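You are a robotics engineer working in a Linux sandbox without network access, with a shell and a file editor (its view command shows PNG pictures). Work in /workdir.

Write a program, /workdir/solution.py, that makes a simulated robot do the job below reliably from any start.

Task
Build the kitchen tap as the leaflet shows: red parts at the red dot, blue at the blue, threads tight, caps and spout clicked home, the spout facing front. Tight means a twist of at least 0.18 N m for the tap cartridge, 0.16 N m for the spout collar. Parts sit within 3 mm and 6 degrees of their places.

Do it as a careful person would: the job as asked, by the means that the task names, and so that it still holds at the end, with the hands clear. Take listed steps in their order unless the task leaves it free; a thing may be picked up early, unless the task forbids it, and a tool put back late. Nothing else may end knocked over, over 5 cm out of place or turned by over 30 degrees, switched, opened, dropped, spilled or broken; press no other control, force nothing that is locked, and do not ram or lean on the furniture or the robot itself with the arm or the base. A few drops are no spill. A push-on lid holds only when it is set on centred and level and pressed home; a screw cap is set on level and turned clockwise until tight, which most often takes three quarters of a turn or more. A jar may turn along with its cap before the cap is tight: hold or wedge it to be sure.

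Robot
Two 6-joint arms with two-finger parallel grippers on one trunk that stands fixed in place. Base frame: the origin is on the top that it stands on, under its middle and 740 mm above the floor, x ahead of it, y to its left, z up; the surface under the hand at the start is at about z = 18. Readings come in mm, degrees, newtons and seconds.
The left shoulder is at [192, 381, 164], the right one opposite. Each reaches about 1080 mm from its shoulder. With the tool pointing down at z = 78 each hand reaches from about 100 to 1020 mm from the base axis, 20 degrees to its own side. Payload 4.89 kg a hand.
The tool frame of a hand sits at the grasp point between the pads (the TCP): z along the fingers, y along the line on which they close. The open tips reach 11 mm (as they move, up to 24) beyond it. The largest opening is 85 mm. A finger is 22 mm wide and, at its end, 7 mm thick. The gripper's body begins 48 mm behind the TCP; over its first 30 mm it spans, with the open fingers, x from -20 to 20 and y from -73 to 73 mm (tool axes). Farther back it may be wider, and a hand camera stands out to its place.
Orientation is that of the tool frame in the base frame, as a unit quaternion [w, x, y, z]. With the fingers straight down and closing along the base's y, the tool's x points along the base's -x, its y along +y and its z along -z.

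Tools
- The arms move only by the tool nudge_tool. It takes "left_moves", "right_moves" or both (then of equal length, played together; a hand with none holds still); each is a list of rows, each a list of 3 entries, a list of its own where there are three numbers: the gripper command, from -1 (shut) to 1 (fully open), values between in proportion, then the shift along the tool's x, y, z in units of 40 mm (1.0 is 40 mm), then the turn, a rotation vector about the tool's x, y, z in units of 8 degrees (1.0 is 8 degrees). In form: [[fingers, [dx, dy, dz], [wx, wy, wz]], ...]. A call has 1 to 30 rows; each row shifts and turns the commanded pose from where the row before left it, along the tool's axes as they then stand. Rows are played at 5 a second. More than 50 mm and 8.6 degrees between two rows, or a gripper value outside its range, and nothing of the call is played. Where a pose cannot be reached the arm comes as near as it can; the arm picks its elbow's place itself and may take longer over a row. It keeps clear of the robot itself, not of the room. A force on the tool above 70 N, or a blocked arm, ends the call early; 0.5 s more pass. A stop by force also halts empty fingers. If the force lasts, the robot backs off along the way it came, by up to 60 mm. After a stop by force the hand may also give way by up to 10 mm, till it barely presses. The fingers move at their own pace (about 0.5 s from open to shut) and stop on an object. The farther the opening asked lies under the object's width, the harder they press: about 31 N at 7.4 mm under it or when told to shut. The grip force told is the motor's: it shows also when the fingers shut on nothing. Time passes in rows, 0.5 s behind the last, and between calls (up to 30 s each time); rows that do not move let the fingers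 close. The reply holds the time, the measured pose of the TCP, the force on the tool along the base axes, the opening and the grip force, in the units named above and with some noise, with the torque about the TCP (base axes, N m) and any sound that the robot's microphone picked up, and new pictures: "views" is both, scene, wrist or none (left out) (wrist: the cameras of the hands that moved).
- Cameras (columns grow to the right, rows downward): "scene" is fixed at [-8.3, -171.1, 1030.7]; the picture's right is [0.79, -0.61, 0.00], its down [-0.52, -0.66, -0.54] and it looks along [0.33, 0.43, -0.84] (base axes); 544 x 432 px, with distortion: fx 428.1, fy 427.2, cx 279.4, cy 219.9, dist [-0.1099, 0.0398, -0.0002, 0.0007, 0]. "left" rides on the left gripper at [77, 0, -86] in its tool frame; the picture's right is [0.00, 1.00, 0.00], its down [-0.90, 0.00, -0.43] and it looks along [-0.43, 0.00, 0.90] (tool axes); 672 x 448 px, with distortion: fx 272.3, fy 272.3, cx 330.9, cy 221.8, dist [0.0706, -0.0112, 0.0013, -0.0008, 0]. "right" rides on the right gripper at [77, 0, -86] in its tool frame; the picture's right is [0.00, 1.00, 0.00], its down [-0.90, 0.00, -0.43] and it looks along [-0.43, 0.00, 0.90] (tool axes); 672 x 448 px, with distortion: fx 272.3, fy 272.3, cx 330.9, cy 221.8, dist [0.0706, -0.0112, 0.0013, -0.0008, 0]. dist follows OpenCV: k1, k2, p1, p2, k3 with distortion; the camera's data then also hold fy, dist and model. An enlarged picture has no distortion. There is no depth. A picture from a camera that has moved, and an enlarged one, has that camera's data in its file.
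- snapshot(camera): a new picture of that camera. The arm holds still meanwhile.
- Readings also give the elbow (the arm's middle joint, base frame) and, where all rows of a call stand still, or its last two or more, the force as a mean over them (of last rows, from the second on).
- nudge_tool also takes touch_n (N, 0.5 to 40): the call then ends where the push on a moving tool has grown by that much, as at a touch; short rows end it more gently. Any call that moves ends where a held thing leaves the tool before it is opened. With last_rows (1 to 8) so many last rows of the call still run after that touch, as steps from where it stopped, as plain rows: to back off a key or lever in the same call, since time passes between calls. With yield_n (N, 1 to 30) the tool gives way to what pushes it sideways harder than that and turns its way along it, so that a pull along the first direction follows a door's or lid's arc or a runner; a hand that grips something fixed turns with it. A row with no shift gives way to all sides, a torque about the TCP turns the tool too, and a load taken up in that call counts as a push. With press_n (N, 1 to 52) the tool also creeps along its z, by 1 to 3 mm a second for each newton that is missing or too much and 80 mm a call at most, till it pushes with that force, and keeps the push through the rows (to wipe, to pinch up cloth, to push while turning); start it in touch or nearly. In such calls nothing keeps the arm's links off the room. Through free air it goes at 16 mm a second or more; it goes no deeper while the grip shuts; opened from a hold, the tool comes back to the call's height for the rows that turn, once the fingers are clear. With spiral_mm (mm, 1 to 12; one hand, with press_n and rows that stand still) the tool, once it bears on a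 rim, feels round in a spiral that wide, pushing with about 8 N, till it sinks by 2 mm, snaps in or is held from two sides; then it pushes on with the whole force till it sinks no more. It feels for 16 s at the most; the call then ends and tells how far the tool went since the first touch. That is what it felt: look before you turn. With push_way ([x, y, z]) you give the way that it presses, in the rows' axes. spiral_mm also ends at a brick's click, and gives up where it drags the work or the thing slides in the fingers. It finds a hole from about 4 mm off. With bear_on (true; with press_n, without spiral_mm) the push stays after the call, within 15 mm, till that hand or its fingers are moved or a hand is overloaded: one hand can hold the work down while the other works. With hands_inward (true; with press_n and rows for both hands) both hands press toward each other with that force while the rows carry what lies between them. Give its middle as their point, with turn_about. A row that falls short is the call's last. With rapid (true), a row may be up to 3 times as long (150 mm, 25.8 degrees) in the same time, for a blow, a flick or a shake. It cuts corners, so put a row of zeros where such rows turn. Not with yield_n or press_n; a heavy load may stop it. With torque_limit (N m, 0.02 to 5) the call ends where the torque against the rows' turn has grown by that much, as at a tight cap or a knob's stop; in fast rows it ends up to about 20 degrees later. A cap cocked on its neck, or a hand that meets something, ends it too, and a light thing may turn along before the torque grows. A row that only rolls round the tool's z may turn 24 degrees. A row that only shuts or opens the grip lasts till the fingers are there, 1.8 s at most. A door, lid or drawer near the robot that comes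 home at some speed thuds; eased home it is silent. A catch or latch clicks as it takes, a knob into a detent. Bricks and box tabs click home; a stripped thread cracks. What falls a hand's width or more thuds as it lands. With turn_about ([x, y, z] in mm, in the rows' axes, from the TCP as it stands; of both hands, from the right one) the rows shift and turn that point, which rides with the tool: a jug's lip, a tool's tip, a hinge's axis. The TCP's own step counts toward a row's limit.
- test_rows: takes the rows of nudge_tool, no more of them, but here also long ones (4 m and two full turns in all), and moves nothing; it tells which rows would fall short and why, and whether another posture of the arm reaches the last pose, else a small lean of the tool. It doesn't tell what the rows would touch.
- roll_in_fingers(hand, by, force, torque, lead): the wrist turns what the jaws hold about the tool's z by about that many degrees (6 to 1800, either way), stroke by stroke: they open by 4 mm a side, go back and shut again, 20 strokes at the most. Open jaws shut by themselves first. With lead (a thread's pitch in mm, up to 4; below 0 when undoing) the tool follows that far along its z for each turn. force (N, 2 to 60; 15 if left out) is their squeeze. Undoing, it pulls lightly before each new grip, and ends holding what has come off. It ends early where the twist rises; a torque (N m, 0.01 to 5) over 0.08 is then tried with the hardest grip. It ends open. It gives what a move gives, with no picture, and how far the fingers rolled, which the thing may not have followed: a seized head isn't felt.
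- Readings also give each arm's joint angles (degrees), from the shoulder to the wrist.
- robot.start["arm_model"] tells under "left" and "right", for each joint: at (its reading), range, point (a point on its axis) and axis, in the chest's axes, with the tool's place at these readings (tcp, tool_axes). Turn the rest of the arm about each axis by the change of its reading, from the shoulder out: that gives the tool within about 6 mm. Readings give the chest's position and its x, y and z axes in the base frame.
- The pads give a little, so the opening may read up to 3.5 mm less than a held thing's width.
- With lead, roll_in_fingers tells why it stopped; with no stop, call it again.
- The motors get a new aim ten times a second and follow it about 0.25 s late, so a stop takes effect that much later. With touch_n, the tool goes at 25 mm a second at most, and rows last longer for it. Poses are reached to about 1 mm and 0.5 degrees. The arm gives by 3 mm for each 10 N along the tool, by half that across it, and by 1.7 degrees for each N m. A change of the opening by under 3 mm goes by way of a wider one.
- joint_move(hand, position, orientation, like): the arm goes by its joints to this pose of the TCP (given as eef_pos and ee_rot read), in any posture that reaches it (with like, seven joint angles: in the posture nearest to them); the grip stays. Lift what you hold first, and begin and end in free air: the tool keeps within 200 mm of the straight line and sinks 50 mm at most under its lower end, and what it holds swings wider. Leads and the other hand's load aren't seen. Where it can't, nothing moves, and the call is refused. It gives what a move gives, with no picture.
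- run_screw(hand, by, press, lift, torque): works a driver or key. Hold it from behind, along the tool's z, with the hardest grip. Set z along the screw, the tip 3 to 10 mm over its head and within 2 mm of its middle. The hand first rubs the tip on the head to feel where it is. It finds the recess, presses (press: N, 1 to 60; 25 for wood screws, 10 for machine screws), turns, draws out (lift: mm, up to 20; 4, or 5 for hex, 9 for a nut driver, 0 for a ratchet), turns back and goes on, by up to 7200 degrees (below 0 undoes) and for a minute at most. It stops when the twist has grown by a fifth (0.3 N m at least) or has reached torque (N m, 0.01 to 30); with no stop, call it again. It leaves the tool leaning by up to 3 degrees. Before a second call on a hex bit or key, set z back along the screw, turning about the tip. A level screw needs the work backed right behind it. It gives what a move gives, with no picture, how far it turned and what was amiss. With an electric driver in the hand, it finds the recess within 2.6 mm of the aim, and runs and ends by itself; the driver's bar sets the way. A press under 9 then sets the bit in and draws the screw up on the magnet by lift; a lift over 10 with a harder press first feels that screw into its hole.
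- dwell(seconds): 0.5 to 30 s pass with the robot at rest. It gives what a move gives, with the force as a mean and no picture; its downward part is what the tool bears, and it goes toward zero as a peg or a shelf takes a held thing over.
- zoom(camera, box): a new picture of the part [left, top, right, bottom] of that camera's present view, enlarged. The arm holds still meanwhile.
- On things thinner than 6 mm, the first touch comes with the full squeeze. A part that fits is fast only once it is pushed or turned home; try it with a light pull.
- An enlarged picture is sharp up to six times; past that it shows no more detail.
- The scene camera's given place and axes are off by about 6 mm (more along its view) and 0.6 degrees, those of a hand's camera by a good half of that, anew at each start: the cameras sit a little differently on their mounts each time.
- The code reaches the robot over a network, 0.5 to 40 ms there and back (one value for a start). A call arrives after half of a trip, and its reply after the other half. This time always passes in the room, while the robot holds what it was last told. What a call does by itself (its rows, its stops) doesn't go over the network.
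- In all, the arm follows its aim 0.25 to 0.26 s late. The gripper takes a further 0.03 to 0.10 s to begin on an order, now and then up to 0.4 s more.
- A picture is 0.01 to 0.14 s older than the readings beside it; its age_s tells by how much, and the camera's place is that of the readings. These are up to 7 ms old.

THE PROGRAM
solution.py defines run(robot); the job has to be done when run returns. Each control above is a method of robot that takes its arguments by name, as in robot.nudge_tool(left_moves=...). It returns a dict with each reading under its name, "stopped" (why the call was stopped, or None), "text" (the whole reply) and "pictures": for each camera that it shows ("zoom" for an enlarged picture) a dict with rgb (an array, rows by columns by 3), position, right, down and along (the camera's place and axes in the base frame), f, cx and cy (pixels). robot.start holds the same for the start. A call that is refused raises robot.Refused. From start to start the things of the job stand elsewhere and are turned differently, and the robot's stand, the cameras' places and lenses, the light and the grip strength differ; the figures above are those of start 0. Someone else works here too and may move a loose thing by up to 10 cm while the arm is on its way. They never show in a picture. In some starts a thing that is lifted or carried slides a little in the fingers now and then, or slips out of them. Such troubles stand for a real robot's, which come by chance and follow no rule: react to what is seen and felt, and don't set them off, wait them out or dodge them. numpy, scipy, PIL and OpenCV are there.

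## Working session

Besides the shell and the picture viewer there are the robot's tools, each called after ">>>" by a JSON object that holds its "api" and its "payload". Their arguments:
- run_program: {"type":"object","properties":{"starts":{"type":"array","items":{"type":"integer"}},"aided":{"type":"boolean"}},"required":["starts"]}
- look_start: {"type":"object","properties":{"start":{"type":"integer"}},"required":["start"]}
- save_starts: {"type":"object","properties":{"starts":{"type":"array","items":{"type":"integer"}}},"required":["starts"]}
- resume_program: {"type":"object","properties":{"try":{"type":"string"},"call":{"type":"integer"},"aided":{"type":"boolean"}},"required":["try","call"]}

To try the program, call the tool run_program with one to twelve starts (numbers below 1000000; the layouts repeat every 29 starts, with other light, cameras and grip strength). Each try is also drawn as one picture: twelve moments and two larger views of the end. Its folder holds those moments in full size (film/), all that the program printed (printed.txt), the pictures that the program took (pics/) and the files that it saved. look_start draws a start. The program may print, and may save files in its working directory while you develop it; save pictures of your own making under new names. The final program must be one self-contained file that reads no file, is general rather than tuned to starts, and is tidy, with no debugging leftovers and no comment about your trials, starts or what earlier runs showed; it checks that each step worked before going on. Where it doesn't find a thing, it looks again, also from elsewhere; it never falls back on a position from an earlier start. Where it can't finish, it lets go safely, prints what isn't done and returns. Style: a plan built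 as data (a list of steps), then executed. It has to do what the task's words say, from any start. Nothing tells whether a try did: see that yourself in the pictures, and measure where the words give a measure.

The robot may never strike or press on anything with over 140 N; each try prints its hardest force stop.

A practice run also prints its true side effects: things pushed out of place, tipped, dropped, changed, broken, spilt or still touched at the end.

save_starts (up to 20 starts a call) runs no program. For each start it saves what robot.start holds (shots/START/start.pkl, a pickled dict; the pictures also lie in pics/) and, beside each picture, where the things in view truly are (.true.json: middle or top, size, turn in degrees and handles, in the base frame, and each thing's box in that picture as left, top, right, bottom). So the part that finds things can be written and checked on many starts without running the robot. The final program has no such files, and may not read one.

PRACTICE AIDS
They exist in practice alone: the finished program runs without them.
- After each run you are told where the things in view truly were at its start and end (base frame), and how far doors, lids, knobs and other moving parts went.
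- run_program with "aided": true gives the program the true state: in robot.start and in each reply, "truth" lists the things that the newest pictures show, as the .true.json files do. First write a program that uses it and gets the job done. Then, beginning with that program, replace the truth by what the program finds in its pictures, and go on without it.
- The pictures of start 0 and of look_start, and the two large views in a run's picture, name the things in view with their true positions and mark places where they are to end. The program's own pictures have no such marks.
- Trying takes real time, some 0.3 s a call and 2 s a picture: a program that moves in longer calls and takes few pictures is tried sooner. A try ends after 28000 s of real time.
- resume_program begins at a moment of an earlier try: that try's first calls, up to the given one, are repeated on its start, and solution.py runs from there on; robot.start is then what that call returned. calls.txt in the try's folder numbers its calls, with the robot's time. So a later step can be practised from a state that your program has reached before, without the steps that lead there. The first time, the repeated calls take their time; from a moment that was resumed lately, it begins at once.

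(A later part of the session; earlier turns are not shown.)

```bash
cd /workdir/dev; cat p1_base.py
```

```text
"""Build the kitchen tap from its loose parts, in the order of the leaflet.

Lengths are in mm, angles in degrees, and poses are 4 x 4 matrices. A part's frame lies in the
middle of its underside, with z up along its axis. Parts are found by matching the edges and
colours of their known shapes to the pictures of the hand cameras.
"""
from collections import namedtuple
from dataclasses import dataclass, field
from functools import cached_property, lru_cache
from itertools import product

import cv2
import numpy as np
from scipy.optimize import least_squares
from scipy.spatial.transform import Rotation


class Trouble(Exception):
    """An action did not work as planned."""


# ---------------------------------------------------------------------------------------------
# Poses
# ---------------------------------------------------------------------------------------------

norm = np.linalg.norm
inverse = np.linalg.inv
UP = np.array([0.0, 0.0, 1.0])
DOWN = np.diag([-1.0, 1.0, -1.0, 1.0])


def pose_of(place=(0, 0, 0), axes=np.eye(3)):
    pose = np.eye(4)
    pose[:3, :3], pose[:3, 3] = axes[:3, :3], place
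    return pose


def shift(x=0.0, y=0.0, z=0.0):
    return pose_of((x, y, z))


def turn(x=0.0, y=0.0, z=0.0):
    return pose_of(axes=cv2.Rodrigues(np.radians([x, y, z]))[0])


def origin(pose):
    return pose[:3, 3]


def carry(pose, points):
    return np.asarray(points, float) @ pose[:3, :3].T + origin(pose)


def unit(vectors):
    return vectors / (norm(vectors, axis=-1, keepdims=True) + 1e-12)


def angle_between(a, b):
    return np.degrees(np.arccos(np.clip(unit(a) @ unit(b), -1, 1)))


def heading(vector):
    return np.degrees(np.arctan2(vector[1], vector[0]))


def wrapped(angle, period=360):
    return (angle + period / 2) % period - period / 2


def tilt_of(pose):
    return angle_between(pose[:3, 2], UP)


def turn_vector(pose):
    return Rotation.from_matrix(pose[:3, :3]).as_rotvec(degrees=True)


# ---------------------------------------------------------------------------------------------
# Solids, for keeping clear of things
# ---------------------------------------------------------------------------------------------

Solid = namedtuple("Solid", "pose half round")


def box(xs, ys, zs):
    spans = np.array([xs, ys, zs], float)
    return Solid(pose_of(spans.mean(1)), np.ptp(spans, axis=1) / 2, False)


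def along(start, end):
    """A pose at start whose z points to end."""
    z = unit(np.subtract(end, start, dtype=float))
    x = unit(np.cross([0, 1, 0] if abs(z[1]) < 0.9 else [1, 0, 0], z))
    return pose_of(start, np.column_stack([x, np.cross(z, x), z]))


def rod(start, end, radius):
    half = norm(np.subtract(end, start)) / 2
    return Solid(along(start, end) @ shift(z=half), np.array([radius, radius, half]), True)


def post(radius, low, high, x=0.0, y=0.0):
    return rod((x, y, low), (x, y, high), radius)


def placed(pose, solids):
    return [solid._replace(pose=pose @ solid.pose) for solid in solids]


class Obstacles:
    """Signed distances to a set of solids."""

    def __init__(self, solids):
        poses = np.array([solid.pose for solid in solids])
        self.axes, self.middles = poses[:, :3, :3], poses[:, None, :3, 3]
        self.half = np.array([solid.half for solid in solids])[:, None]
        self.round = np.array([solid.round for solid in solids])

    def distances(self, points, which=slice(None)):
        local = np.abs((points - self.middles[which]) @ self.axes[which])
        is_round = self.round[which]
        local[is_round, :, 0] = np.hypot(local[is_round, :, 0], local[is_round, :, 1])
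        local[is_round, :, 1] = 0
        local -= self.half[which]
        return norm(np.maximum(local, 0), axis=2) + np.minimum(local.max(2), 0)

    def gap(self, balls, enough=30.0):
        """The least distance of these balls (x, y, z, radius) from the solids, up to enough."""
        middle = balls[:, :3].mean(0, keepdims=True)
        reach = (norm(balls[:, :3] - middle, axis=1) + balls[:, 3]).max() + enough
        near = self.distances(middle)[:, 0] < reach
        if not near.any():
            return enough
        return min(enough, (self.distances(balls[:, :3], near) - balls[:, 3]).min())


def as_balls(points, radius=0.0):
    return np.column_stack([points, np.full(len(points), radius)])


def carry_balls(pose, balls):
    return np.column_stack([carry(pose, balls[:, :3]), balls[:, 3]])


# ---------------------------------------------------------------------------------------------
# Shapes, for recognising things
# ---------------------------------------------------------------------------------------------

COLOURS = ("red", "blue", "green", "brass", "chrome")


class Lathe:
    """A body of revolution. Its profile (radius, height) runs up the outside."""

    GRAIN = 0.125

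    def __init__(self, profile, colour, pose=np.eye(4), creases=True, outline=True):
        self.profile = np.array(profile, float)
        self.colour, self.outline = COLOURS.index(colour), outline
        self.pose, self.to_local = pose, inverse(pose)
        runs = unit(np.diff(self.profile, axis=0))
        self.normals = np.column_stack([runs[:, 1], -runs[:, 0]])
        self.sharp = ((runs[1:] * runs[:-1]).sum(1) < np.cos(np.radians(32))) & creases
        corners = self.profile
        if norm(corners[0] - corners[-1]) > 0:
            corners = np.vstack([corners, [0, corners[-1, 1]], [0, corners[0, 1]]])
        self.low = np.array([0, corners[:, 1].min() - 1])
        cells = np.round((corners - self.low) / self.GRAIN).astype(np.int32)
        section = cv2.fillPoly(np.zeros(cells.max(0)[::-1] + 8, np.uint8), [cells], 1)
        self.section = cv2.erode(section, np.ones((5, 5))) > 0

    def contains(self, points):
        local = carry(self.to_local, points)
        rows = ((local[..., 2] - self.low[1]) / self.GRAIN).astype(int)
        columns = (np.hypot(local[..., 0], local[..., 1]) / self.GRAIN).astype(int)
        height, width = self.section.shape
        return self.section[rows.clip(0, height - 1), columns.clip(0, width - 1)]

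    @staticmethod
    def ring(radius, height, spacing):
        angles = np.linspace(0, 2 * np.pi, max(12, int(2 * np.pi * radius / spacing)), False)
        outward = np.column_stack([np.cos(angles), np.sin(angles), 0 * angles])
        return radius * outward + height * UP, outward

    @staticmethod
    def facing(normal, points, outward, eye):
        return ((normal[0] * outward + normal[1] * UP) * unit(eye - points)).sum(1)

    def edges(self, eye, spacing):
        """Points and tangents of the creases and the outline, as seen from eye."""
        eye = carry(self.to_local, eye)
        points, tangents = [np.zeros((0, 3))], [np.zeros((0, 3))]
        for k, (radius, height) in enumerate(self.profile[1:-1]):
            ring, outward = self.ring(radius, height, spacing)
            below, above = (self.facing(n, ring, outward, eye) > 0 for n in self.normals[k:k + 2])
            shown = below | above if self.sharp[k] else below ^ above
            points.append(ring[shown])
            tangents.append(np.cross(UP, outward[shown]))
        for start, end, (out, up) in zip(self.profile, self.profile[1:], self.normals):
            lean, scale = out * start[0] - up * (eye[2] - start[1]), out * norm(eye[:2])
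            count = round(norm(end - start) / spacing)
            if count and abs(lean) < abs(scale):
                steps = start + np.outer((np.arange(count) + 0.5) / count, end - start)
                for side in (-1, 1):
                    angle = np.arctan2(eye[1], eye[0]) + side * np.arccos(lean / scale)
                    plane = np.array([[np.cos(angle), np.sin(angle), 0], UP])
                    points.append(steps @ plane)
                    tangents.append(np.tile(unit(end - start) @ plane, (count, 1)))
        return carry(self.pose, np.vstack(points)), np.vstack(tangents) @ self.pose[:3, :3].T

    def faces(self, eye, spacing):
        """Points of the surface that is turned towards eye."""
        eye = carry(self.to_local, eye)
        points = [np.zeros((0, 3))]
        for start, end, normal in zip(self.profile, self.profile[1:], self.normals):
            length = norm(end - start)
            count = int(np.ceil(length / spacing)) if length > 2.5 and normal[0] > -0.5 else 0
            for k in range(count):
                ring, outward = self.ring(*(start + (k + 0.5) / count * (end - start)), spacing)
                points.append(ring[self.facing(normal, ring, outward, eye) > 0.45])
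        return carry(self.pose, np.vstack(points))


class Shape:
    """A thing made of bodies of revolution, with simple solids that enclose it."""

    def __init__(self, lathes, solids, period=0):
        self.lathes, self.solids = lathes, solids
        self.period = period  # the least turn about z that leaves it unchanged; 0 if it is round
        rims = [carry(solid.pose, Lathe.ring(solid.half[0], end * solid.half[2], 6)[0])
                for solid in solids for end in (-1, 1)]
        self.hull = np.vstack(rims)
        self.middle = (self.hull.min(0) + self.hull.max(0)) / 2
        self.radius = norm(self.hull - self.middle, axis=1).max()

    def in_sight(self, points, eye):
        depths = np.r_[0.7, 1.3, np.arange(2, 14, 1.0), np.linspace(14, 2 * self.radius, 24)]
        rays = points[:, None] + unit(eye - points)[:, None] * depths[:, None]
        return ~np.any([lathe.contains(rays).any(1) for lathe in self.lathes], axis=0)

    def edges(self, eye, spacing):
        found = [lathe.edges(eye, spacing) for lathe in self.lathes if lathe.outline]
        points, tangents = (np.vstack(column) for column in zip(*found))
        shown = self.in_sight(points, eye)
        return points[shown], tangents[shown]

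    def faces(self, eye, spacing):
        found = [lathe.faces(eye, spacing) for lathe in self.lathes]
        colours = np.repeat([lathe.colour for lathe in self.lathes], [len(f) for f in found])
        points = np.vstack(found)
        shown = self.in_sight(points, eye)
        return points[shown], colours[shown]


def washer_shape():
    profile = [(15.4, 0), (16, 0.6), (16, 2.4), (15.4, 3), (11.4, 3), (10.5, 2.1), (10.5, 0.9),
               (11.4, 0), (15.4, 0)]
    return Shape([Lathe(profile, "green")], [post(16, 0, 3)])


def cartridge_shape(colour):
    lathes = [Lathe([(0, 0), (8, 0), (9.6, 1.6), (9.6, 12.3), (0, 12.3)], colour),
              Lathe([(9.7, 12.3), (9.7, 20)], "brass"),
              Lathe([(9.7, 20), (15, 20), (15, 22), (12.4, 22)], "brass"),
              Lathe([(12.4, 22), (12.4, 33)], "brass", outline=False),
              Lathe([(0, 33), (11.5, 33), (11.5, 42), (10.5, 43), (4, 43)], colour),
              Lathe([(4, 43), (4, 74.8), (2.8, 76), (0, 76)], "brass")]
    return Shape(lathes, [post(10, 0, 20), post(15, 20, 22), post(13.5, 22, 33),
                          post(11.5, 33, 43), post(4, 43, 76)])


def shroud_shape():
    profile = [(16.5, 0), (19.5, 0), (19.5, 17), (18.7, 20.5), (17, 23.2), (14, 25.7), (10, 26.4),
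               (5.4, 26.4), (4.5, 25.5), (4.5, 23), (16.5, 22.4), (16.5, 0)]
    return Shape([Lathe(profile, "chrome")], [post(19.5, 0, 21), post(17, 21, 26.4)])


def handle_shape():
    hub = [(4.6, 0), (10.5, 0), (10.5, 15.2), (9.8, 16), (4.7, 16), (4.6, 0)]
    spoke = [(4.5, 10.5), (4, 19), (6.1, 23), (6.1, 26), (3.5, 29), (0, 29)]
    ends = [(29, 0, 9), (0, 29, 9), (-29, 0, 9), (0, -29, 9)]
    spokes = [Lathe(spoke, "chrome", along((0, 0, 9), end), creases=False) for end in ends]
    solids = [solid for lathe in spokes
              for solid in placed(lathe.pose, [post(4.5, 10, 21), post(6, 21, 28.5)])]
    return Shape([Lathe(hub, "chrome")] + spokes, [post(10.5, 0, 16)] + solids, period=90)


def cap_shape(colour):
    lathes = [Lathe([(0, 0), (10.5, 0), (10.5, 2)], "chrome"),
              Lathe([(0, 2), (10.3, 2), (10.3, 13.8), (9.5, 15.5), (5.5, 16.7), (0, 17)], colour,
                    creases=False)]
    return Shape(lathes, [post(10.5, 0, 17)])


def collar_shape():
    profile = [(17, 0), (21.4, 0), (21.4, 17.2), (20.7, 18), (11.2, 18), (9.6, 16.5), (9.6, 14.5),
               (17, 14.5), (17, 0)]
    return Shape([Lathe(profile, "chrome")], [post(21.5, 0, 18)])


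ARCH_HEIGHT, ARCH_RADIUS, PLUG_LENGTH = 125.0, 60.0, 34.0


def on_arch(angle):
    """The pose on the spout's centre line this far round its bend, with z along the tube."""
    return shift(ARCH_RADIUS, 0, ARCH_HEIGHT) @ turn(y=angle) @ shift(-ARCH_RADIUS)


def spout_shape():
    """The spout's frame lies under the bead above its plug, with x towards the outlet."""
    outlet = 2 * ARCH_RADIUS
    line = [(0, 0, 10), (0, 0, 48), (0, 0, 86)]
    line += [origin(on_arch(angle)) for angle in range(0, 181, 15)] + [(outlet, 0, 119)]
    pieces = list(zip(line, line[1:]))
    lathes = [Lathe([(10.7, 0), (10.7, norm(np.subtract(b, a)))], "chrome", along(a, b))
              for a, b in pieces]
    lathes += [Lathe([(0, 0), (13, 0), (14, 2), (14, 5), (11.5, 10), (0, 10)], "chrome",
                     creases=False),
               Lathe([(0, 100), (12.5, 100), (12.5, 119), (0, 119)], "chrome", shift(outlet))]
    solids = [rod(a, b, 11.5) for a, b in pieces]
    solids += [post(9.2, -PLUG_LENGTH, 0), post(14, 0, 10), post(13, 100, 119, outlet)]
    return Shape(lathes, solids, period=360)


# ---------------------------------------------------------------------------------------------
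# The work station, in the tap's frame: on the bench under the middle port, x to the back
# ---------------------------------------------------------------------------------------------

BOARD_HALF, BOARD_TOP = np.array([150.0, 240.0]), 26.0
PORT_OFFSET, DOT_OFFSET, DOT_RADIUS, DOT_TOP = 85.0, 41.0, 11.0, 56.0
PORT_TOP, THREAD_TOP = 101.6, 108.0
WASHER_PEGS, WASHER_PEG_TOP = [(-115, 195), (-115, -195)], 35.0
SMALL_PEGS = [(-115, 125), (-115, -45), (-115, -125), (110, 195)]
BOARD_HOLES = [(-40, 195), (-40, -195)]
SPOUT_HOLDER = np.array([109.0, -209.0, 38.0])

BENCH = [box((-2000, 2000), (-2000, 2000), (-100, 0))]
BOARD = [box((-150, 150), (-240, 240), (0, BOARD_TOP))]
PEGS = ([post(12.5, BOARD_TOP, WASHER_PEG_TOP, *peg) for peg in WASHER_PEGS]
        + [post(9.5, BOARD_TOP, 38, *peg) for peg in WASHER_PEGS]
        + [post(3.7, BOARD_TOP, 33, *peg) for peg in SMALL_PEGS]
        + [post(20, BOARD_TOP, SPOUT_HOLDER[2], *SPOUT_HOLDER[:2])])
TAP_BODY = ([box((-55, 55), (-125, 125), (BOARD_TOP, DOT_TOP)),
             box((-27, 27), (-113, 113), (DOT_TOP, 77)),
             post(22, 77, 94), post(16.7, 94, THREAD_TOP)]
            + [post(21, 77, PORT_TOP, 0, side * PORT_OFFSET) for side in (-1, 1)]
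            + [post(6, DOT_TOP, 63, x, y) for x in (-43, 43) for y in (-111, 111)])
LEAFLET = placed(shift(158) @ turn(y=24), [box((0, 300), (-1000, 300), (-50, 310))])
NEIGHBOUR_RACK = ([box((-150, 150), (-900, -300), (0, 18)), box((-150, 150), (-900, -380), (0, 60))]
                  + [post(16.5, 18, 99, x, -335) for x in (-115, -40, 35, 110)])
FIXTURES = BENCH + BOARD + PEGS + TAP_BODY + LEAFLET + NEIGHBOUR_RACK
```

```bash
cd /workdir/dev; cat p3_arm.py; cat exhead.py; cat cal0.py
```

```text
# ---------------------------------------------------------------------------------------------
# The arms' geometry
# ---------------------------------------------------------------------------------------------

FULL_OPENING, PAD_HALF = 85.0, 11.0
CAMERA_POLE = [post(55, 0, 1000)]


def tip_reach(opening):
    """How far the finger tips reach beyond the TCP; they swing forward as they close."""
    return np.sqrt(57.5 ** 2 - (opening / 2 - 5.7) ** 2) - 33.0


@lru_cache(maxsize=None)
def hand_balls(opening):
    """Balls in the tool frame that cover the fingers closely and the rest with some margin."""
    half, tip = opening / 2, tip_reach(opening)
    section = [(0, 0), (3.5, 0), (7, 0), (0, 5), (11.5, 7), (0, 11), (13.5, 12), (0, 18),
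               (13.5, 19), (0, 26), (13.5, 27), (0, 34), (14, 35)]
    balls = [(84, 0, -102, 32), (55, 0, -118, 22)]
    balls += [(0, 0, z, 43) for z in (-118, -145, -175, -205)]
    for side in (-1, 1):
        balls += [(x, side * (half + out), tip - back, 0)
                  for out, back in section for x in np.linspace(-PAD_HALF, PAD_HALF, 5)]
        knuckle, crank = np.array([half + 25, tip - 51]), np.array([60, 1.8 * tip - 108])
        links = [(half + 8, tip - 46), knuckle, (knuckle + crank) / 2, crank,
                 (half / 2 + 10, tip / 2 - 62), (0, -74), (22, -78), (36, -90)]
        balls += [(x, side * y, z, 11.5) for y, z in links for x in (-10, 10)]
        balls += [(side * 14, y, -92, 22) for y in (-16, 16)]
    return np.array(balls, float)


class Arm:
    """Kinematics of one arm, in the elbow-up posture."""

    def __init__(self, name, start):
        model = start["arm_model"][name]
        points = np.array(model["point"] + [model["tcp"]]) + start["chest position"]
        across = unit(points[1] - points[0])
        flat = points - np.outer((points - points[0]) @ across, across)
        self.name, self.base, self.side = name, points[0], np.sign(model["axis"][0][2])
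        self.upper, self.fore = norm(flat[3] - flat[1]), norm(flat[4] - flat[3])
        self.offset = (points[5] - points[0]) @ across
        self.link = abs((points[7] - points[5]) @ model["axis"][5])
        self.hand = np.sqrt(norm(points[7] - points[5]) ** 2 - self.link ** 2)
        self.limits = np.delete(model["range"], 2, axis=0) + [3, -3]
        picture = start["pictures"][name]
        axes = np.column_stack([picture["right"], picture["down"], picture["along"]])
        camera = pose_of(picture["position"], Rotation.from_matrix(axes).as_matrix())
        self.mount = inverse(self.read_pose(start)) @ camera
        self.calibrated = False

    def read_pose(self, reading):
        axes = Rotation.from_quat(np.roll(reading[f"{self.name}_ee_rot"], -1)).as_matrix()
        return pose_of(reading[f"{self.name}_eef_pos"], axes)

    def plane(self, swing):
        """The directions along the arm's plane and across it, towards the wrist's side."""
        cos, sin = np.cos(swing), np.sin(swing)
        return np.array([cos, sin, 0]), self.side * np.array([-sin, cos, 0])

    def joints_for(self, tool):
        """The joint angles that give this pose of the tool, or None."""
        x, y, z = tool[:3, :3].T
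        wrist = origin(tool) - self.hand * z - self.base
        if norm(wrist[:2]) < self.offset + 5:
            return None
        swing = np.radians(heading(wrist)) - self.side * np.arcsin(self.offset / norm(wrist[:2]))
        ahead, across = self.plane(swing)
        lean = np.arctan2(z @ ahead, z[2]) % (2 * np.pi) - np.pi / 2
        link = np.sin(lean) * ahead + np.cos(lean) * UP
        out, high = (wrist - self.link * link) @ np.array([ahead, UP]).T
        cos = (out ** 2 + high ** 2 - self.upper ** 2 - self.fore ** 2) / (2 * self.upper * self.fore)
        if not -1 < cos < 0.97 or abs(z @ across) > 0.9:
            return None
        elbow = np.arccos(cos)
        shoulder = np.arctan2(out, high) - np.arctan2(self.fore * np.sin(elbow),
                                                      self.upper + self.fore * cos)
        joints = np.degrees([self.side * swing, shoulder, elbow,
                             shoulder + elbow + np.pi / 2 - lean, np.arccos(z @ across),
                             self.side * np.arctan2(y @ link, -x @ link)])
        joints[0] = wrapped(joints[0])
        return joints if np.all((joints > self.limits[:, 0]) & (joints < self.limits[:, 1])) else None

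    def links(self, joints):
        """The tool's pose, the places of elbow and wrist joints, and the shoulder's axis."""
        q = np.radians(joints)
        ahead, across = self.plane(self.side * q[0])
        lean = q[1] + q[2] + np.pi / 2 - q[3]
        upper, fore, link, down = (np.sin(a) * ahead + np.cos(a) * UP
                                   for a in (q[1], q[1] + q[2], lean, lean + np.pi / 2))
        chain = self.base + np.cumsum([self.upper * upper, self.fore * fore, self.offset * across,
                                       self.link * link], axis=0)
        z = np.sin(q[4]) * down + np.cos(q[4]) * across
        axes = np.column_stack([-link, np.cross(link, z), z])
        return pose_of(chain[3] + self.hand * z, axes) @ turn(z=self.side * joints[5]), chain, across

    def balls(self, joints):
        """Balls that cover the wrist and the forearm."""
        elbow, first, second, third = self.links(joints)[1]
        return as_balls(np.vstack([np.linspace(third, second, 3), np.linspace(second, first, 4),
                                   np.linspace(first, elbow, 9)]), 56)

    def trunk(self, joints):
        """Solids for the arm's foot, shoulder and upper arm."""
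        _, chain, across = self.links(joints)
        side = self.offset * across
        return [post(78, 0, 25, *self.base[:2]), post(64, 0, self.base[2] + 70, *self.base[:2]),
                rod(self.base, self.base + 1.55 * side, 66),
                rod(self.base + side, chain[0] + side, 56), rod(chain[0], chain[0] + 1.5 * side, 66)]

    def own_gap(self, joints, load):
        """How clear the wrist and what it carries (balls, in the tool frame) are of the trunk."""
        balls = np.vstack([carry_balls(self.links(joints)[0], load), self.balls(joints)[:3]])
        return Obstacles(self.trunk(joints)).gap(balls, enough=60)
import numpy as np, pickle
from scipy.spatial.transform import Rotation as Rot
from PIL import Image
def RR(q): return Rot.from_quat([q[1],q[2],q[3],q[0]]).as_matrix()
DOWN=np.diag([-1.,1,-1])
def rz(a): return Rot.from_euler('z',a,degrees=True).as_matrix()
def ry(a): return Rot.from_euler('y',a,degrees=True).as_matrix()
def rx(a): return Rot.from_euler('x',a,degrees=True).as_matrix()
class X:
    def __init__(s,robot): s.robot=robot; s.r=robot.start; s.g={'left':1,'right':1}; s.K={c:p for c,p in robot.start['pictures'].items()}
    def brief(s,h,tag=''):
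        r=s.r; print(tag,r['clock'],r[h+'_eef_pos'],r[h+'_ee_rot'],'F',r[h+'_ft_force'],'T',r[h+'_wrist_torque'],'w',r[h+'_width'],r[h+'_grip_force'],r[h+'_joint angles'],r['stopped'],[l for l in r['text'].split('\n') if not l.startswith(('left_','right_','chest','clock'))])
    def goto(s,h,p,R,g=None,step=40,hold=1,**kw):
        if g is not None: s.g[h]=g
        g=s.g[h]; p=np.array(p,float)
        r=s.r; p0=np.array(r[h+'_eef_pos']); R0=RR(r[h+'_ee_rot'])
        rv=Rot.from_matrix(R0.T@R).as_rotvec(degrees=True)
        n=int(max(1,np.ceil(np.linalg.norm(p-p0)/step),np.ceil(np.linalg.norm(rv)/8)))
        rows=[];Rc=R0
        for i in range(n):
            rows.append([g,list(Rc.T@(np.array(p)-p0)/n/40),list(rv/n/8)])
            Rc=Rc@Rot.from_rotvec(rv/n,degrees=True).as_matrix()
        rows+=[[g,[0,0,0],[0,0,0]]]*hold
        for i in range(0,len(rows),30):
            s.r=s.robot.nudge_tool(**{h+'_moves':rows[i:i+30]},**kw)
            if s.r['stopped']: break
        s.brief(h,str(p))
    def snap(s,name,cam):
        r=s.robot.snapshot(camera=cam); Image.fromarray(r['pictures'][cam]['rgb']).save(name+'.png'); return r
    def zoom(s,name,cam,box):
        r=s.robot.zoom(camera=cam,box=box)
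        Image.fromarray(r['pictures']['zoom']['rgb']).save(name+'.png'); pickle.dump(r['pictures']['zoom'],open(name+'.pkl','wb')); return r
    def zoomat(s,name,h,P,half):
        R=RR(s.r[h+'_ee_rot']); c=np.array(s.r[h+'_eef_pos'])+R@[77,0,-86]
        v=R.T@(np.array(P)-c); d=v@[-.428,0,.904]; u=331+272*v[1]/d; w=222+272*(v@[-.904,0,-.428])/d; k=272*half/d
        return s.zoom(name,h,[int(max(0,u-1.5*k)),int(max(0,w-k)),int(min(672,u+1.5*k)),int(min(448,w+k))])
    def look(s,h,P,dist,pitch,yaw=0):
        "camera axis at P; pitch 0 is straight down"
        R=rz(yaw)@ry(25.3-pitch)@DOWN
        al=R@[-.428,0,.904]; c=np.array(P)-dist*al
        s.goto(h,c-R@[77,0,-86],R,hold=2)
    def jm(s,h,p,R,settle=True):
        a=Rot.from_matrix(R).as_quat()
        s.r=s.robot.joint_move(hand=h,position=[float(v) for v in p],orientation=[a[3],a[0],a[1],a[2]],like=s.r[h+'_joint angles']); s.cmd=(np.array(p,float),R)
        if settle: s.r=s.robot.dwell(seconds=.5)
    def jlook(s,h,P,dist,pitch,yaw):
        R=rz(yaw)@ry(25.3-pitch)@DOWN
        s.jm(h,np.array(P)-dist*(R@[-.428,0,.904])-R@[77,0,-86],R)
    views=[]
    def zz(s,h,tag,P,half):
        r=s.zoomat('z',h,P,half); v=dict(r['pictures']['zoom']); v.update(tag=tag,cmd=s.cmd,p=s.r[h+'_eef_pos'],q=s.r[h+'_ee_rot'],h=h,r={k:w for k,w in s.r.items() if k not in('pictures','text')}); s.views.append(v)
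        pickle.dump(s.views,open('views.pkl','wb'))
    def n(s,h,rows,tag='',**kw):
        s.r=s.robot.nudge_tool(**{h+'_moves':rows},**kw); s.brief(h,tag)
    def grip(s,h,w):
        s.g[h]=w/42.5-1; s.n(h,[[s.g[h],[0,0,0],[0,0,0]]],f'grip{w}')
import pickle,numpy as np,cv2
from scipy.spatial.transform import Rotation as Rot
from scipy.optimize import least_squares
from PIL import Image
np.set_printoptions(precision=2,suppress=True,linewidth=170)
def cam(v,d):
    C=np.array([v['right'],v['down'],v['along']]).T
    return v['position']+C@d[:3],C@Rot.from_rotvec(d[3:6],degrees=True).as_matrix(),v['f']*(1+d[6]/100)
def proj(v,d,P):
    c,C,f=cam(v,d); q=(np.array(P)-c)@C
    return q[...,:2]/q[...,2:]*f+[v['cx'],v['cy']]
def back(v,d,uv,z):
    c,C,f=cam(v,d); r=np.c_[(uv-[v['cx'],v['cy']])/f,np.ones(len(uv))]@C.T
    return c+r*((z-c[2])/r[:,2])[:,None]
def dotedge(v,P,ch):
    im=v['rgb'].astype(np.float32); s=im[...,0]-im[...,1] if ch==0 else im[...,2]-im[...,0]
    n=s/(im.sum(2)+10)
    m=((n>.22)&(im[...,1]<1.35*im[...,2]+5)) if ch==0 else n>.1
    k,l,st,ce=cv2.connectedComponentsWithStats(cv2.morphologyEx(m.astype(np.uint8),cv2.MORPH_OPEN,np.ones((5,5))))
    u=proj(v,np.zeros(7),P); i=1+np.argmin(np.linalg.norm(ce[1:]-u,axis=1))
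    if np.linalg.norm(ce[i]-u)>40: return None
    c=max(cv2.findContours((l==i).astype(np.uint8),0,1)[0],key=len)[:,0].astype(np.float32)
    d=c-ce[i]; d/=np.linalg.norm(d,axis=1)[:,None]; t=np.arange(-4,4.01,.25)
    p=(c[:,None]+d[:,None]*t[None,:,None]).astype(np.float32)
    pr=cv2.remap(im,p[...,0],p[...,1],cv2.INTER_LINEAR); g=(np.gradient(pr,axis=1)**2).sum(2)
    return c+d*((g*t).sum(1)/g.sum(1))[:,None]
def calib(V,usef=False):
    E=[(v,k,dotedge(v,[303,y,52],k)) for v in V if v['tag']=='body' for k,y in((0,320),(1,160))]
    E=[e for e in E if e[2] is not None and np.linalg.norm((b:=back(e[0],np.zeros(7),e[2],52))-b.mean(0),axis=1).std()<.5]
    def res(x,each=False):
        o=[]
        for v,k,e in E:
            P=x[7+3*k:10+3*k]; b=back(v,x[:7],e,P[2])-P; r=np.linalg.norm(b,axis=1)-x[13]
            o.append(r if not each else np.r_[np.linalg.lstsq(np.c_[b[:,:2]/10,np.ones(len(b))],r,rcond=None)[0],r.std()])
        return np.array(o) if each else np.r_[np.concatenate(o),x[6]*(0 if usef else 1e3)]
    s=least_squares(res,np.r_[np.zeros(7),303,320,52,303,160,52,10],loss='soft_l1',f_scale=.2)
    return s.x,res(s.x,True)
if __name__=='__main__':
    V=pickle.load(open('runs/008_start0/views.pkl','rb'))
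    for f in (1,0):
        x,r=calib(V,f); print(x); print(r.T)
    np.save('dev/cal0.npy',x)
    for i,v in enumerate(V): Image.fromarray(v['rgb']).save(f'/tmp/v{i}.png')
    print([(i,v['tag']) for i,v in enumerate(V)])
```

View /workdir/start0/pics/000_scene.png

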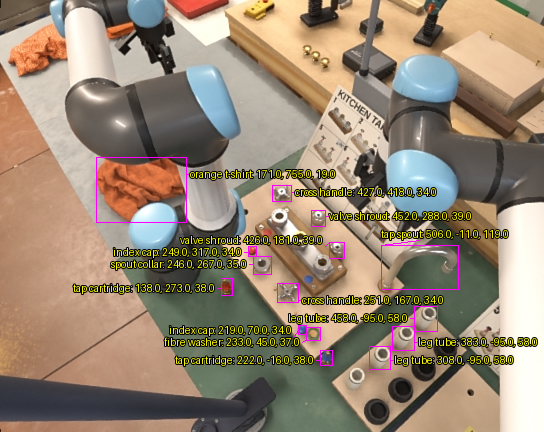

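```bash
cd /workdir; cat dev/tab.py; cat dev/grid.py; python3 dev/tab.py 2>&1 | head -80; ls shots/0 shots/0/pics; python3 -c "
import json;print(json.dumps(json.load(open('shots/1/pics/000_scene.true.json')))[:3500])"
```

```text
import json,pickle,glob
for s in range(0,31):
    d=pickle.load(open(f'shots/{s}/start.pkl','rb'))
    th={}
    for c in ['scene','left','right']:
        for t in json.load(open(f'shots/{s}/pics/000_{c}.true.json'))['things']:
            th[(t['name'],tuple(t.get('centre',t.get('top',[]))))]=t
    print('==',s,'L',[int(v) for v in d['left_eef_pos']],'R',[int(v) for v in d['right_eef_pos']],'sh',d['arm_model']['left']['point'][0],d['arm_model']['right']['point'][0],'cam',d['pictures']['scene']['position'].astype(int))
    o={}
    for (n,c),t in sorted(th.items()):
        if n in('leg tube',):continue
        o.setdefault(n,[]).append(','.join(str(int(v)) for v in c)+(f" t{t.get('tilt')}" if t.get('tilt') else '')+(f" y{int(t['yaw'])}" if n=='tap spout' or (t.get('tilt') or 0)>5 else ''))
    print('  '+' | '.join(n.split()[-1][:5]+' '+'; '.join(v) for n,v in o.items()))
import sys,numpy as np
from PIL import Image,ImageDraw
# grid.py cols scale rot files...
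cols=int(sys.argv[1]);sc=float(sys.argv[2]);rot=int(sys.argv[3]);fs=sys.argv[4:]
ims=[Image.open(f).convert('RGB').rotate(rot) for f in fs]
w=int(max(i.width for i in ims)*sc);h=int(max(i.height for i in ims)*sc)
o=Image.new('RGB',(w*cols,h*((len(ims)+cols-1)//cols)))
for k,i in enumerate(ims):
    i=i.resize((int(i.width*sc),int(i.height*sc)),Image.LANCZOS); ImageDraw.Draw(i).text((3,3),'/'.join(fs[k].split('/')[-3:])[-32:],fill=(255,255,0)); o.paste(i,(k%cols*w,k//cols*h))
o.save('/workdir/dev/v.png')
== 0 L [305, 777, 317] R [383, 61, 404] sh [60.0, 420.0, 0.0] [60.0, -420.0, 0.0] cam [  -8 -171 1030]
  handl 251,167,34; 427,418,34 | washe 233,45,37; 233,435,37 | cap 219,70,34; 249,317,34 | t-shi 171,755,19 | colla 246,267,35 | cartr 138,273,38; 222,-16,38 | spout 506,-11,119 t2 y50 | shrou 426,181,39; 452,288,39
== 1 L [164, 804, 398] R [384, 52, 363] sh [60.0, 420.0, 0.0] [60.0, -420.0, 0.0] cam [ -34 1220  469]
  handl 222,362,34; 430,635,34 | washe 233,245,37; 233,635,37 | cap 242,284,34; 262,489,34 | socke 383,25,24 | colla 452,378,35 | cartr 123,642,12 t100 y-87; 393,159,38 | spout 506,189,119 t2 y50 | shrou 433,301,39; 443,544,39
== 2 L [207, 924, 396] R [387, 21, 348] sh [60.0, 420.0, 0.0] [60.0, -420.0, 0.0] cam [-233 -151 1220]
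  handl 257,396,34; 458,594,34 | washe 233,245,37; 233,635,37 | cap 254,319,34; 315,638,34 | socke 383,25,24 | colla 443,469,35 | cartr 174,174,38; 201,758,12 t100 y-166 | spout 506,189,119 t2 y50 | shrou 240,479,39; 372,291,39
== 3 L [310, 783, 350] R [383, 62, 402] sh [60.0, 420.0, 0.0] [60.0, -420.0, 0.0] cam [-105 -172  996]
  handl 228,220,35 t6 y-82; 458,435,34 | washe 233,45,37; 233,435,37 | cap 238,91,34; 261,407,34 | t-shi 171,755,19 | colla 448,315,35 | cartr 136,262,38; 202,-25,38 | spout 506,-11,119 t2 y50 | shrou 371,414,39; 378,60,39
== 4 L [208, 912, 339] R [473, 38, 394] sh [60.0, 420.0, 0.0] [60.0, -420.0, 0.0] cam [-186 -155 1295]
  handl 444,551,34; 458,635,34 | washe 233,245,37; 233,635,37 | cap 230,346,34; 256,577,34 | socke 458,25,24 | t-shi 171,955,19 | colla 243,430,35 | cartr 135,262,38; 165,618,38 | spout 506,189,119 t2 y50 | shrou 363,634,39; 447,351,39
== 5 L [424, 493, 350] R [386, 36, 405] sh [60.0, 420.0, 0.0] [60.0, -420.0, 0.0] cam [-170 -280  761]
  handl 340,60,34; 458,435,34 | washe 233,45,37; 233,435,37 | cap 236,124,37 t20 y91; 256,336,34 | colla 447,120,35 | cartr 162,218,38; 371,499,38 | leafl 629,274,133 | spout 506,-11,119 t2 y50 | shrou 300,422,39; 424,327,39
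== 6 L [439, 474, 297] R [381, 75, 368] sh [60.0, 420.0, 0.0] [60.0, -420.0, 0.0] cam [ 81 927 719]
  handl 233,195,34; 387,430,34 | washe 233,45,37; 233,435,37 | cap 253,469,34; 264,110,34 | colla 270,332,35 | cartr 174,345,38 | leafl 612,265,133 | spout 506,-11,119 t2 y50 | shrou 323,52,39; 451,244,39
== 7 L [318, 791, 367] R [384, 60, 336] sh [60.0, 420.0, 0.0] [60.0, -420.0, 0.0] cam [-121 -471 1215]
  handl 229,159,34; 434,343,34 | washe 233,-5,37; 233,385,37 | cap 237,326,37 t20 y63; 258,22,34 | colla 244,261,35 | cartr 291,-90,38; 342,461,38 | leafl 609,231,133 | spout 506,-61,119 t2 y50 | shrou 295,382,39; 361,14,39
== 8 L [350, 896, 352] R [383, 64, 398] sh [60.0, 420.0, 0.0] [60.0, -420.0, 0.0] cam [-29  31 975]
  handl 238,530,34; 445,627,34 | washe 233,245,37; 233,635,37 | cap 230,593,34; 278,279,34 | colla 439,416,35 | cartr 182,337,38; 183,684,38 | spout 506,189,119 t2 y50 | shrou 244,409,42 t10 y-115; 457,338,39
== 9 L [486, 546, 391] R [383, 61, 391] sh [60.0, 420.0, 0.0] [60.0, -420.0, 0.0] cam [  22 -602  421]
  handl 221,184,34; 458,435,34 | washe 233,45,37; 233,435,37 | cap 233,80,34; 285,400,34 | colla 451,331,35 | cartr 136,221,38; 177,88,38 | spout 506,-11,119 t2 y50 | shrou 438,88,39; 448,194,39
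== 10 L [206, 925, 322] R [383, 59, 396] sh [60.0, 420.0, 0.0] [60.0, -420.0, 0.0] cam [-107 -236 1186]
  handl 233,395,34; 446,641,37 t18 y-83 | washe 233,245,37; 233,635,37 | cap 250,545,34; 326,248,34 | t-shi 171,955,19 | colla 246,485,35 | cartr 155,210,38; 241,762,12 t100 y170 | spout 506,189,119 t2 y50 | shrou 454,329,39; 461,395,39
== 11 L [294, 769, 304] R [385, 46, 305] sh [60.0, 420.0, 0.0] [60.0, -420.0, 0.0] cam [-84  22 853]
  handl 377,424,34; 385,55,34 | washe 233,45,37; 233,435,37 | cap 234,187,38 t24 y-72; 249,400,34 | t-shi 170,755,19 | colla 251,267,35 | cartr 156,222,38; 270,561,12 t100 y-176 | spout 506,-11,119 t2 y50 | shrou 433,224,39; 472,332,39
== 12 L [403, 480, 341] R [381, 69, 377] sh [60.0, 420.0, 0.0] [60.0, -420.0, 0.0] cam [-278 -236  699]
  handl 236,219,34; 418,420,34 | washe 233,45,37; 233,435,37 | cap 231,140,34; 341,398,34 | colla 452,214,35 | cartr 135,83,38; 391,513,38 | leafl 612,305,133 | spout 506,-11,119 t2 y50 | shrou 250,315,39; 428,338,39
== 13 L [208, 914, 405] R [467, 81, 338] sh [60.0, 420.0, 0.0] [60.0, -420.0, 0.0] cam [-74 -55 884]
  handl 218,387,34; 444,582,34 | washe 233,245,37; 233,635,37 | cap 229,302,38 t22 y-55; 241,583,34 | socke 458,25,24 | colla 242,496,35 | cartr 176,521,38; 208,698,38 | spout 506,189,119 t2 y50 | shrou 443,352,39; 449,482,39
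== 14 L [317, 789, 341] R [467, 84, 314] sh [60.0, 420.0, 0.0] [60.0, -420.0, 0.0] cam [-94 -93 999]
  handl 212,298,34; 241,170,34 | washe 233,45,37; 233,435,37 | cap 219,79,34; 265,389,34 | colla 452,152,35 | cartr 176,-63,38; 399,509,38 | leafl 614,279,133 | spout 506,-11,119 t2 y50 | shrou 255,16,39; 435,399,39
== 15 L [349, 900, 305] R [387, 33, 363] sh [60.0, 420.0, 0.0] [60.0, -420.0, 0.0] cam [  12 1256  686]
  handl 233,434,34; 459,594,34 | washe 233,245,37; 233,635,37 | cap 234,362,34; 244,602,34 | socke 383,25,24 | t-shi 171,955,19 | colla 361,254,35 | cartr 110,697,38 | spout 506,189,119 t2 y50 | shrou 376,620,39; 448,513,39
== 16 L [363, 535, 379] R [382, 66, 387] sh [60.0, 420.0, 0.0] [60.0, -420.0, 0.0] cam [ -27 -312  938]
  handl 225,209,34; 443,98,34 | washe 233,-5,37; 233,385,37 | cap 229,129,34; 259,347,34 | colla 459,244,35 | cartr 83,57,38; 139,211,38 | leafl 619,225,133 | spout 506,-61,119 t2 y50 | shrou 297,21,39; 389,354,39
== 17 L [308, 781, 373] R [561, 13, 329] sh [60.0, 420.0, 0.0] [60.0, -420.0, 0.0] cam [-150 -153  841]
  handl 228,420,34; 432,497,34 | washe 233,245,37; 233,635,37 | cap 237,303,38 t23 y97; 240,587,34 | leafl 612,-185,133 | socke 458,25,24 | colla 445,314,35 | cartr 300,707,38; 330,164,38 | spout 506,189,119 t2 y50 | shrou 280,248,39; 418,635,39
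== 18 L [515, 590, 323] R [386, 42, 314] sh [60.0, 420.0, 0.0] [60.0, -420.0, 0.0] cam [-128 -448 1199]
  handl 232,197,34; 442,252,34 | washe 233,-5,37; 233,385,37 | cap 224,355,34; 244,75,34 | colla 436,360,35 | cartr 139,143,38; 408,450,38 | spout 506,-61,119 t2 y50 | shrou 397,7,39; 436,72,39
== 19 L [442, 503, 347] R [474, 23, 385] sh [60.0, 420.0, 0.0] [60.0, -420.0, 0.0] cam [   9 -243  897]
  pack 864,-15,318 | handl 233,168,35 t4; 411,410,34 | washe 233,45,37; 233,435,37 | cap 250,92,34 | colla 254,308,35 | cartr 106,178,38; 355,562,12 t100 y-177 | leafl 601,285,133 | spout 506,-11,119 t2 y50 | shrou 425,320,39; 427,166,39
== 20 L [384, 517, 381] R [467, 82, 332] sh [60.0, 420.0, 0.0] [60.0, -420.0, 0.0] cam [ -14 -241  919]
  handl 237,128,34 t2; 431,151,34 | washe 233,-5,37; 233,385,37 | cap 237,30,34; 247,307,34 | colla 369,379,35 | cartr 322,468,38; 362,-95,18 t79 y173 | leafl 612,215,133 | spout 506,-61,119 t2 y50 | shrou 438,75,39; 439,267,39
== 21 L [449, 533, 332] R [385, 46, 312] sh [60.0, 420.0, 0.0] [60.0, -420.0, 0.0] cam [-139 -216  839]
  handl 248,205,34; 453,394,34 | washe 233,45,37 | cap 271,99,34 | socke 383,-175,24; 458,-175,24 | colla 337,55,35 | cartr 178,117,38; 365,514,38 | spout 506,-11,119 t2 y50 | shrou 443,140,39; 454,232,39
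== 22 L [412, 455, 326] R [386, 43, 315] sh [60.0, 420.0, 0.0] [60.0, -420.0, 0.0] cam [ 90 979 713]
  handl 231,246,34; 444,361,34 | washe 233,45,37; 233,435,37 | cap 239,462,34; 254,140,34 | colla 252,397,35 | cartr 270,-43,38; 450,560,12 t100 y-165 | spout 506,-11,119 t2 y50 | shrou 446,240,39; 457,164,39
== 23 L [305, 778, 322] R [386, 38, 360] sh [60.0, 420.0, 0.0] [60.0, -420.0, 0.0] cam [-162 -223  845]
  handl 220,191,37 t21 y99; 459,404,34 | washe 233,45,37; 233,435,37 | cap 257,93,34; 269,386,34 | t-shi 171,755,19 | colla 242,306,35 | cartr 301,562,12 t100 y160; 348,-15,38 | spout 506,-11,119 t2 y50 | shrou 368,395,39; 449,224,39
== 24 L [349, 901, 341] R [388, 7, 344] sh [60.0, 420.0, 0.0] [60.0, -420.0, 0.0] cam [-164 1641  471]
  handl 259,423,34; 394,623,34 | washe 233,245,37; 233,635,37 | cap 232,324,38 t21 y54; 241,588,34 | socke 383,25,24; 458,25,24 | colla 230,504,35 | cartr 161,693,38 | spout 506,189,119 t2 y50 | shrou 434,458,39; 448,391,39
== 25 L [491, 543, 315] R [385, 48, 311] sh [60.0, 420.0, 0.0] [60.0, -420.0, 0.0] cam [ -72 -253  901]
  handl 256,185,35 t5; 459,378,34 | washe 233,45,37 | cap 250,89,34; 252,279,34 | socke 383,-175,24; 458,-175,24 | colla 445,176,35 | cartr 166,115,38 | spout 506,-11,119 t2 y50 | shrou 309,81,39; 315,438,39
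== 26 L [414, 622, 394] R [383, 60, 343] sh [60.0, 420.0, 0.0] [60.0, -420.0, 0.0] cam [-227 -291  757]
  handl 233,195,34; 403,444,34 | washe 233,45,37; 233,435,37 | cap 244,294,34; 291,83,34 | colla 463,150,35 | cartr 176,282,38; 323,-50,18 t77 y141 | spout 506,-11,119 t2 y50 | shrou 373,55,39; 445,351,39
== 27 L [281, 760, 345] R [561, 5, 322] sh [60.0, 420.0, 0.0] [60.0, -420.0, 0.0] cam [-110 -249  863]
  pack 864,-15,318 | handl 311,55,34; 422,427,34 | washe 233,45,37; 233,435,37 | cap 234,334,34; 236,141,34 | t-shi 171,755,19 | colla 312,422,35 | cartr 138,236,38; 329,503,38 | spout 506,-11,119 t2 y50 | shrou 435,350,39; 450,181,39
== 28 L [207, 916, 367] R [387, 29, 331] sh [60.0, 420.0, 0.0] [60.0, -420.0, 0.0] cam [  22 -184  831]
  handl 223,457,34; 458,635,34 | washe 233,245,37; 233,635,37 | cap 245,360,34; 255,568,34 | socke 383,25,24 | colla 390,261,35 | cartr 156,692,38; 334,143,20 t73 y58 | spout 506,189,119 t2 y50 | shrou 364,638,39; 442,358,39
== 29 L [438, 524, 354] R [473, 28, 404] sh [60.0, 420.0, 0.0] [60.0, -420.0, 0.0] cam [  62  384 1093]
  plug 798,410,195 t90 y90 | handl 251,167,34; 427,418,34 | washe 233,45,37; 233,435,37 | cap 219,70,34; 249,317,34 | colla 245,267,35 | cartr 222,-16,38 | leafl 612,265,133 | spout 506,-11,119 t2 y50 | shrou 426,181,39; 452,288,39
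== 30 L [350, 891, 341] R [386, 40, 376] sh [60.0, 420.0, 0.0] [60.0, -420.0, 0.0] cam [ -89 -174  772]
  handl 222,362,34; 430,635,34 | washe 233,245,37; 233,635,37 | cap 242,284,34; 262,489,34 | socke 383,25,24; 458,25,24 | colla 452,378,35 | cartr 393,159,38 | spout 506,189,119 t2 y50 | shrou 433,301,39; 443,544,39
shots/0:
pics
start.pkl

shots/0/pics:
000_left.json
000_left.png
000_left.true.json
000_right.json
000_right.png
000_right.true.json
000_scene.json
000_scene.png
000_scene.true.json
{"time_s": 0.0, "things": [{"name": "fibre washer", "centre": [233.0, 635.0, 37.0], "size": [32.0, 30.0, 3.0], "yaw": -90.0, "tilt": 0, "foot_top_z": [35.0, 38.0], "box": [235, 323, 256, 337]}, {"name": "valve shroud", "centre": [433.0, 301.0, 39.0], "size": [39.0, 37.0, 26.0], "yaw": 43.0, "tilt": 0, "foot_top_z": [26.0, 53.0], "box": [215, 225, 232, 242]}, {"name": "cross handle", "centre": [430.0, 635.0, 34.0], "size": [58.0, 58.0, 16.0], "yaw": -67.0, "tilt": 0, "foot_top_z": [26.0, 42.0], "box": [121, 297, 157, 319]}, {"name": "fibre washer", "centre": [233.0, 245.0, 37.0], "size": [32.0, 30.0, 3.0], "yaw": -90.0, "tilt": 0, "foot_top_z": [35.0, 38.0]}, {"name": "valve shroud", "centre": [443.0, 544.0, 39.0], "size": [39.0, 37.0, 26.0], "yaw": 49.0, "tilt": 0, "foot_top_z": [26.0, 53.0], "box": [150, 271, 173, 291]}, {"name": "cross handle", "centre": [222.0, 362.0, 34.0], "size": [58.0, 58.0, 16.0], "yaw": -47.0, "tilt": 0, "foot_top_z": [26.0, 42.0], "box": [292, 251, 319, 267]}, {"name": "tap cartridge", "centre": [123.0, 642.0, 12.0], "size": [30.0, 30.0, 76.0], "yaw": -87.0, "tilt": 100, "foot_top_z": [-12.0, 35.0], "box": [287, 346, 338, 372]}, {"name": "index cap", "centre": [262.0, 489.0, 34.0], "size": [21.0, 21.0, 17.0], "yaw": 74.0, "tilt": 0, "foot_top_z": [26.0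, 43.0], "box": [258, 279, 270, 292]}, {"name": "tap cartridge", "centre": [393.0, 159.0, 38.0], "size": [30.0, 30.0, 76.0], "yaw": 124.0, "tilt": 0, "foot_top_z": [0.0, 76.0], "box": [259, 200, 268, 226]}, {"name": "index cap", "centre": [242.0, 284.0, 34.0], "size": [21.0, 21.0, 17.0], "yaw": -32.0, "tilt": 0, "foot_top_z": [26.0, 43.0], "box": [303, 244, 312, 248]}, {"name": "spout collar", "centre": [452.0, 378.0, 35.0], "size": [43.0, 41.0, 18.0], "yaw": 62.0, "tilt": 0, "foot_top_z": [26.0, 44.0], "box": [190, 239, 211, 254]}, {"name": "tap spout", "centre": [506.0, 189.0, 119.0], "size": [28.0, 147.0, 230.0], "yaw": 50.0, "tilt": 2, "foot_top_z": [2.0, 237.0], "box": [201, 136, 234, 222]}, {"name": "leg tube", "centre": [383.0, 105.0, 58.0], "size": [32.0, 32.0, 80.0], "yaw": -90.0, "tilt": 0, "foot_top_z": [18.0, 98.0]}, {"name": "leg tube", "centre": [458.0, 105.0, 58.0], "size": [32.0, 32.0, 80.0], "yaw": -90.0, "tilt": 0, "foot_top_z": [18.0, 98.0], "box": [242, 181, 255, 214]}, {"name": "leg tube", "centre": [308.0, 105.0, 58.0], "size": [32.0, 32.0, 80.0], "yaw": -90.0, "tilt": 0, "foot_top_z": [18.0, 98.0]}, {"name": "leg socket", "centre": [383.0, 25.0, 24.0], "size": [56.0, 56.0, 36.0], "yaw": -90.0, "tilt": 0, "foot_top_z": [6.0, 42.0]}]}
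```

```bash
cd /workdir; python3 -c "
import pickle
from PIL import Image
V=pickle.load(open('runs/007_start0/views.pkl','rb'))
for i,v in enumerate(V):
    Image.fromarray(v['rgb']).save(f'/tmp/a{i}.png'); print(i,v['tag'],v['rgb'].shape,round(v['f']),v['position'].round())
print(V[0].keys())
d=pickle.load(open('shots/0/start.pkl','rb')); print(d['arm_model']['left']['range']); print({k:v for k,v in d['pictures']['left'].items() if k!='rgb'})
"; python3 dev/grid.py 2 1 180 /tmp/a0.png /tmp/a1.png /tmp/a2.png /tmp/a3.png
```

```text
0 survey (448, 672, 3) 691 [340. 300. 550.]
1 body (448, 672, 3) 735 [346. 240. 321.]
2 port (448, 672, 3) 1746 [345. 240. 320.]
3 mid (448, 672, 3) 1746 [344. 240. 321.]
4 handle (448, 672, 3) 1860 [344. 240. 321.]
5 collar (448, 672, 3) 2140 [344. 240. 321.]
6 shroud (448, 672, 3) 2129 [344. 240. 321.]
7 cap (448, 672, 3) 2614 [344. 240. 321.]
8 body (448, 672, 3) 735 [161. 241. 245.]
9 port (448, 672, 3) 1885 [161. 240. 245.]
10 mid (448, 672, 3) 1871 [161. 240. 245.]
11 handle (448, 672, 3) 1377 [161. 240. 245.]
12 collar (448, 672, 3) 1580 [161. 240. 245.]
13 shroud (448, 672, 3) 2625 [161. 240. 245.]
14 cap (448, 672, 3) 1906 [161. 240. 245.]
15 body (448, 672, 3) 604 [285. 137. 314.]
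16 port (448, 672, 3) 2166 [285. 137. 314.]
17 mid (448, 672, 3) 1941 [285. 137. 314.]
18 body (448, 672, 3) 607 [345. 358. 315.]
19 port (448, 672, 3) 1685 [345. 358. 315.]
20 mid (448, 672, 3) 1930 [345. 358. 315.]
21 handle (448, 672, 3) 2151 [345. 358. 315.]
22 collar (448, 672, 3) 2190 [345. 358. 315.]
23 shroud (448, 672, 3) 2114 [345. 358. 315.]
24 cap (448, 672, 3) 2409 [345. 358. 315.]
25 body (448, 672, 3) 604 [447. 299. 315.]
26 port (448, 672, 3) 1803 [447. 299. 315.]
27 mid (448, 672, 3) 1908 [447. 299. 315.]
dict_keys(['position', 'right', 'down', 'along', 'f', 'cx', 'cy', 'age_s', 'rgb', 'tag', 'cmd', 'p', 'q'])
[[-170.0, 170.0], [-95.0, 112.0], [0.0, 0.0], [2.0, 164.0], [-66.0, 273.0], [-170.0, 170.0], [-175.0, 175.0]]
{'position': array([228.3, 778. , 404.5]), 'right': array([-2.0e-04,  1.0e+00,  1.4e-03]), 'down': array([ 9.039e-01, -4.000e-04,  4.279e-01]), 'along': array([ 0.4279,  0.0014, -0.9039]), 'f': 272.3, 'cx': 330.9, 'cy': 221.8, 'fy': 272.3, 'dist': array([ 0.0706, -0.0112,  0.0013, -0.0008,  0.    ]), 'model': 'radial', 'age_s': 0.1}
```

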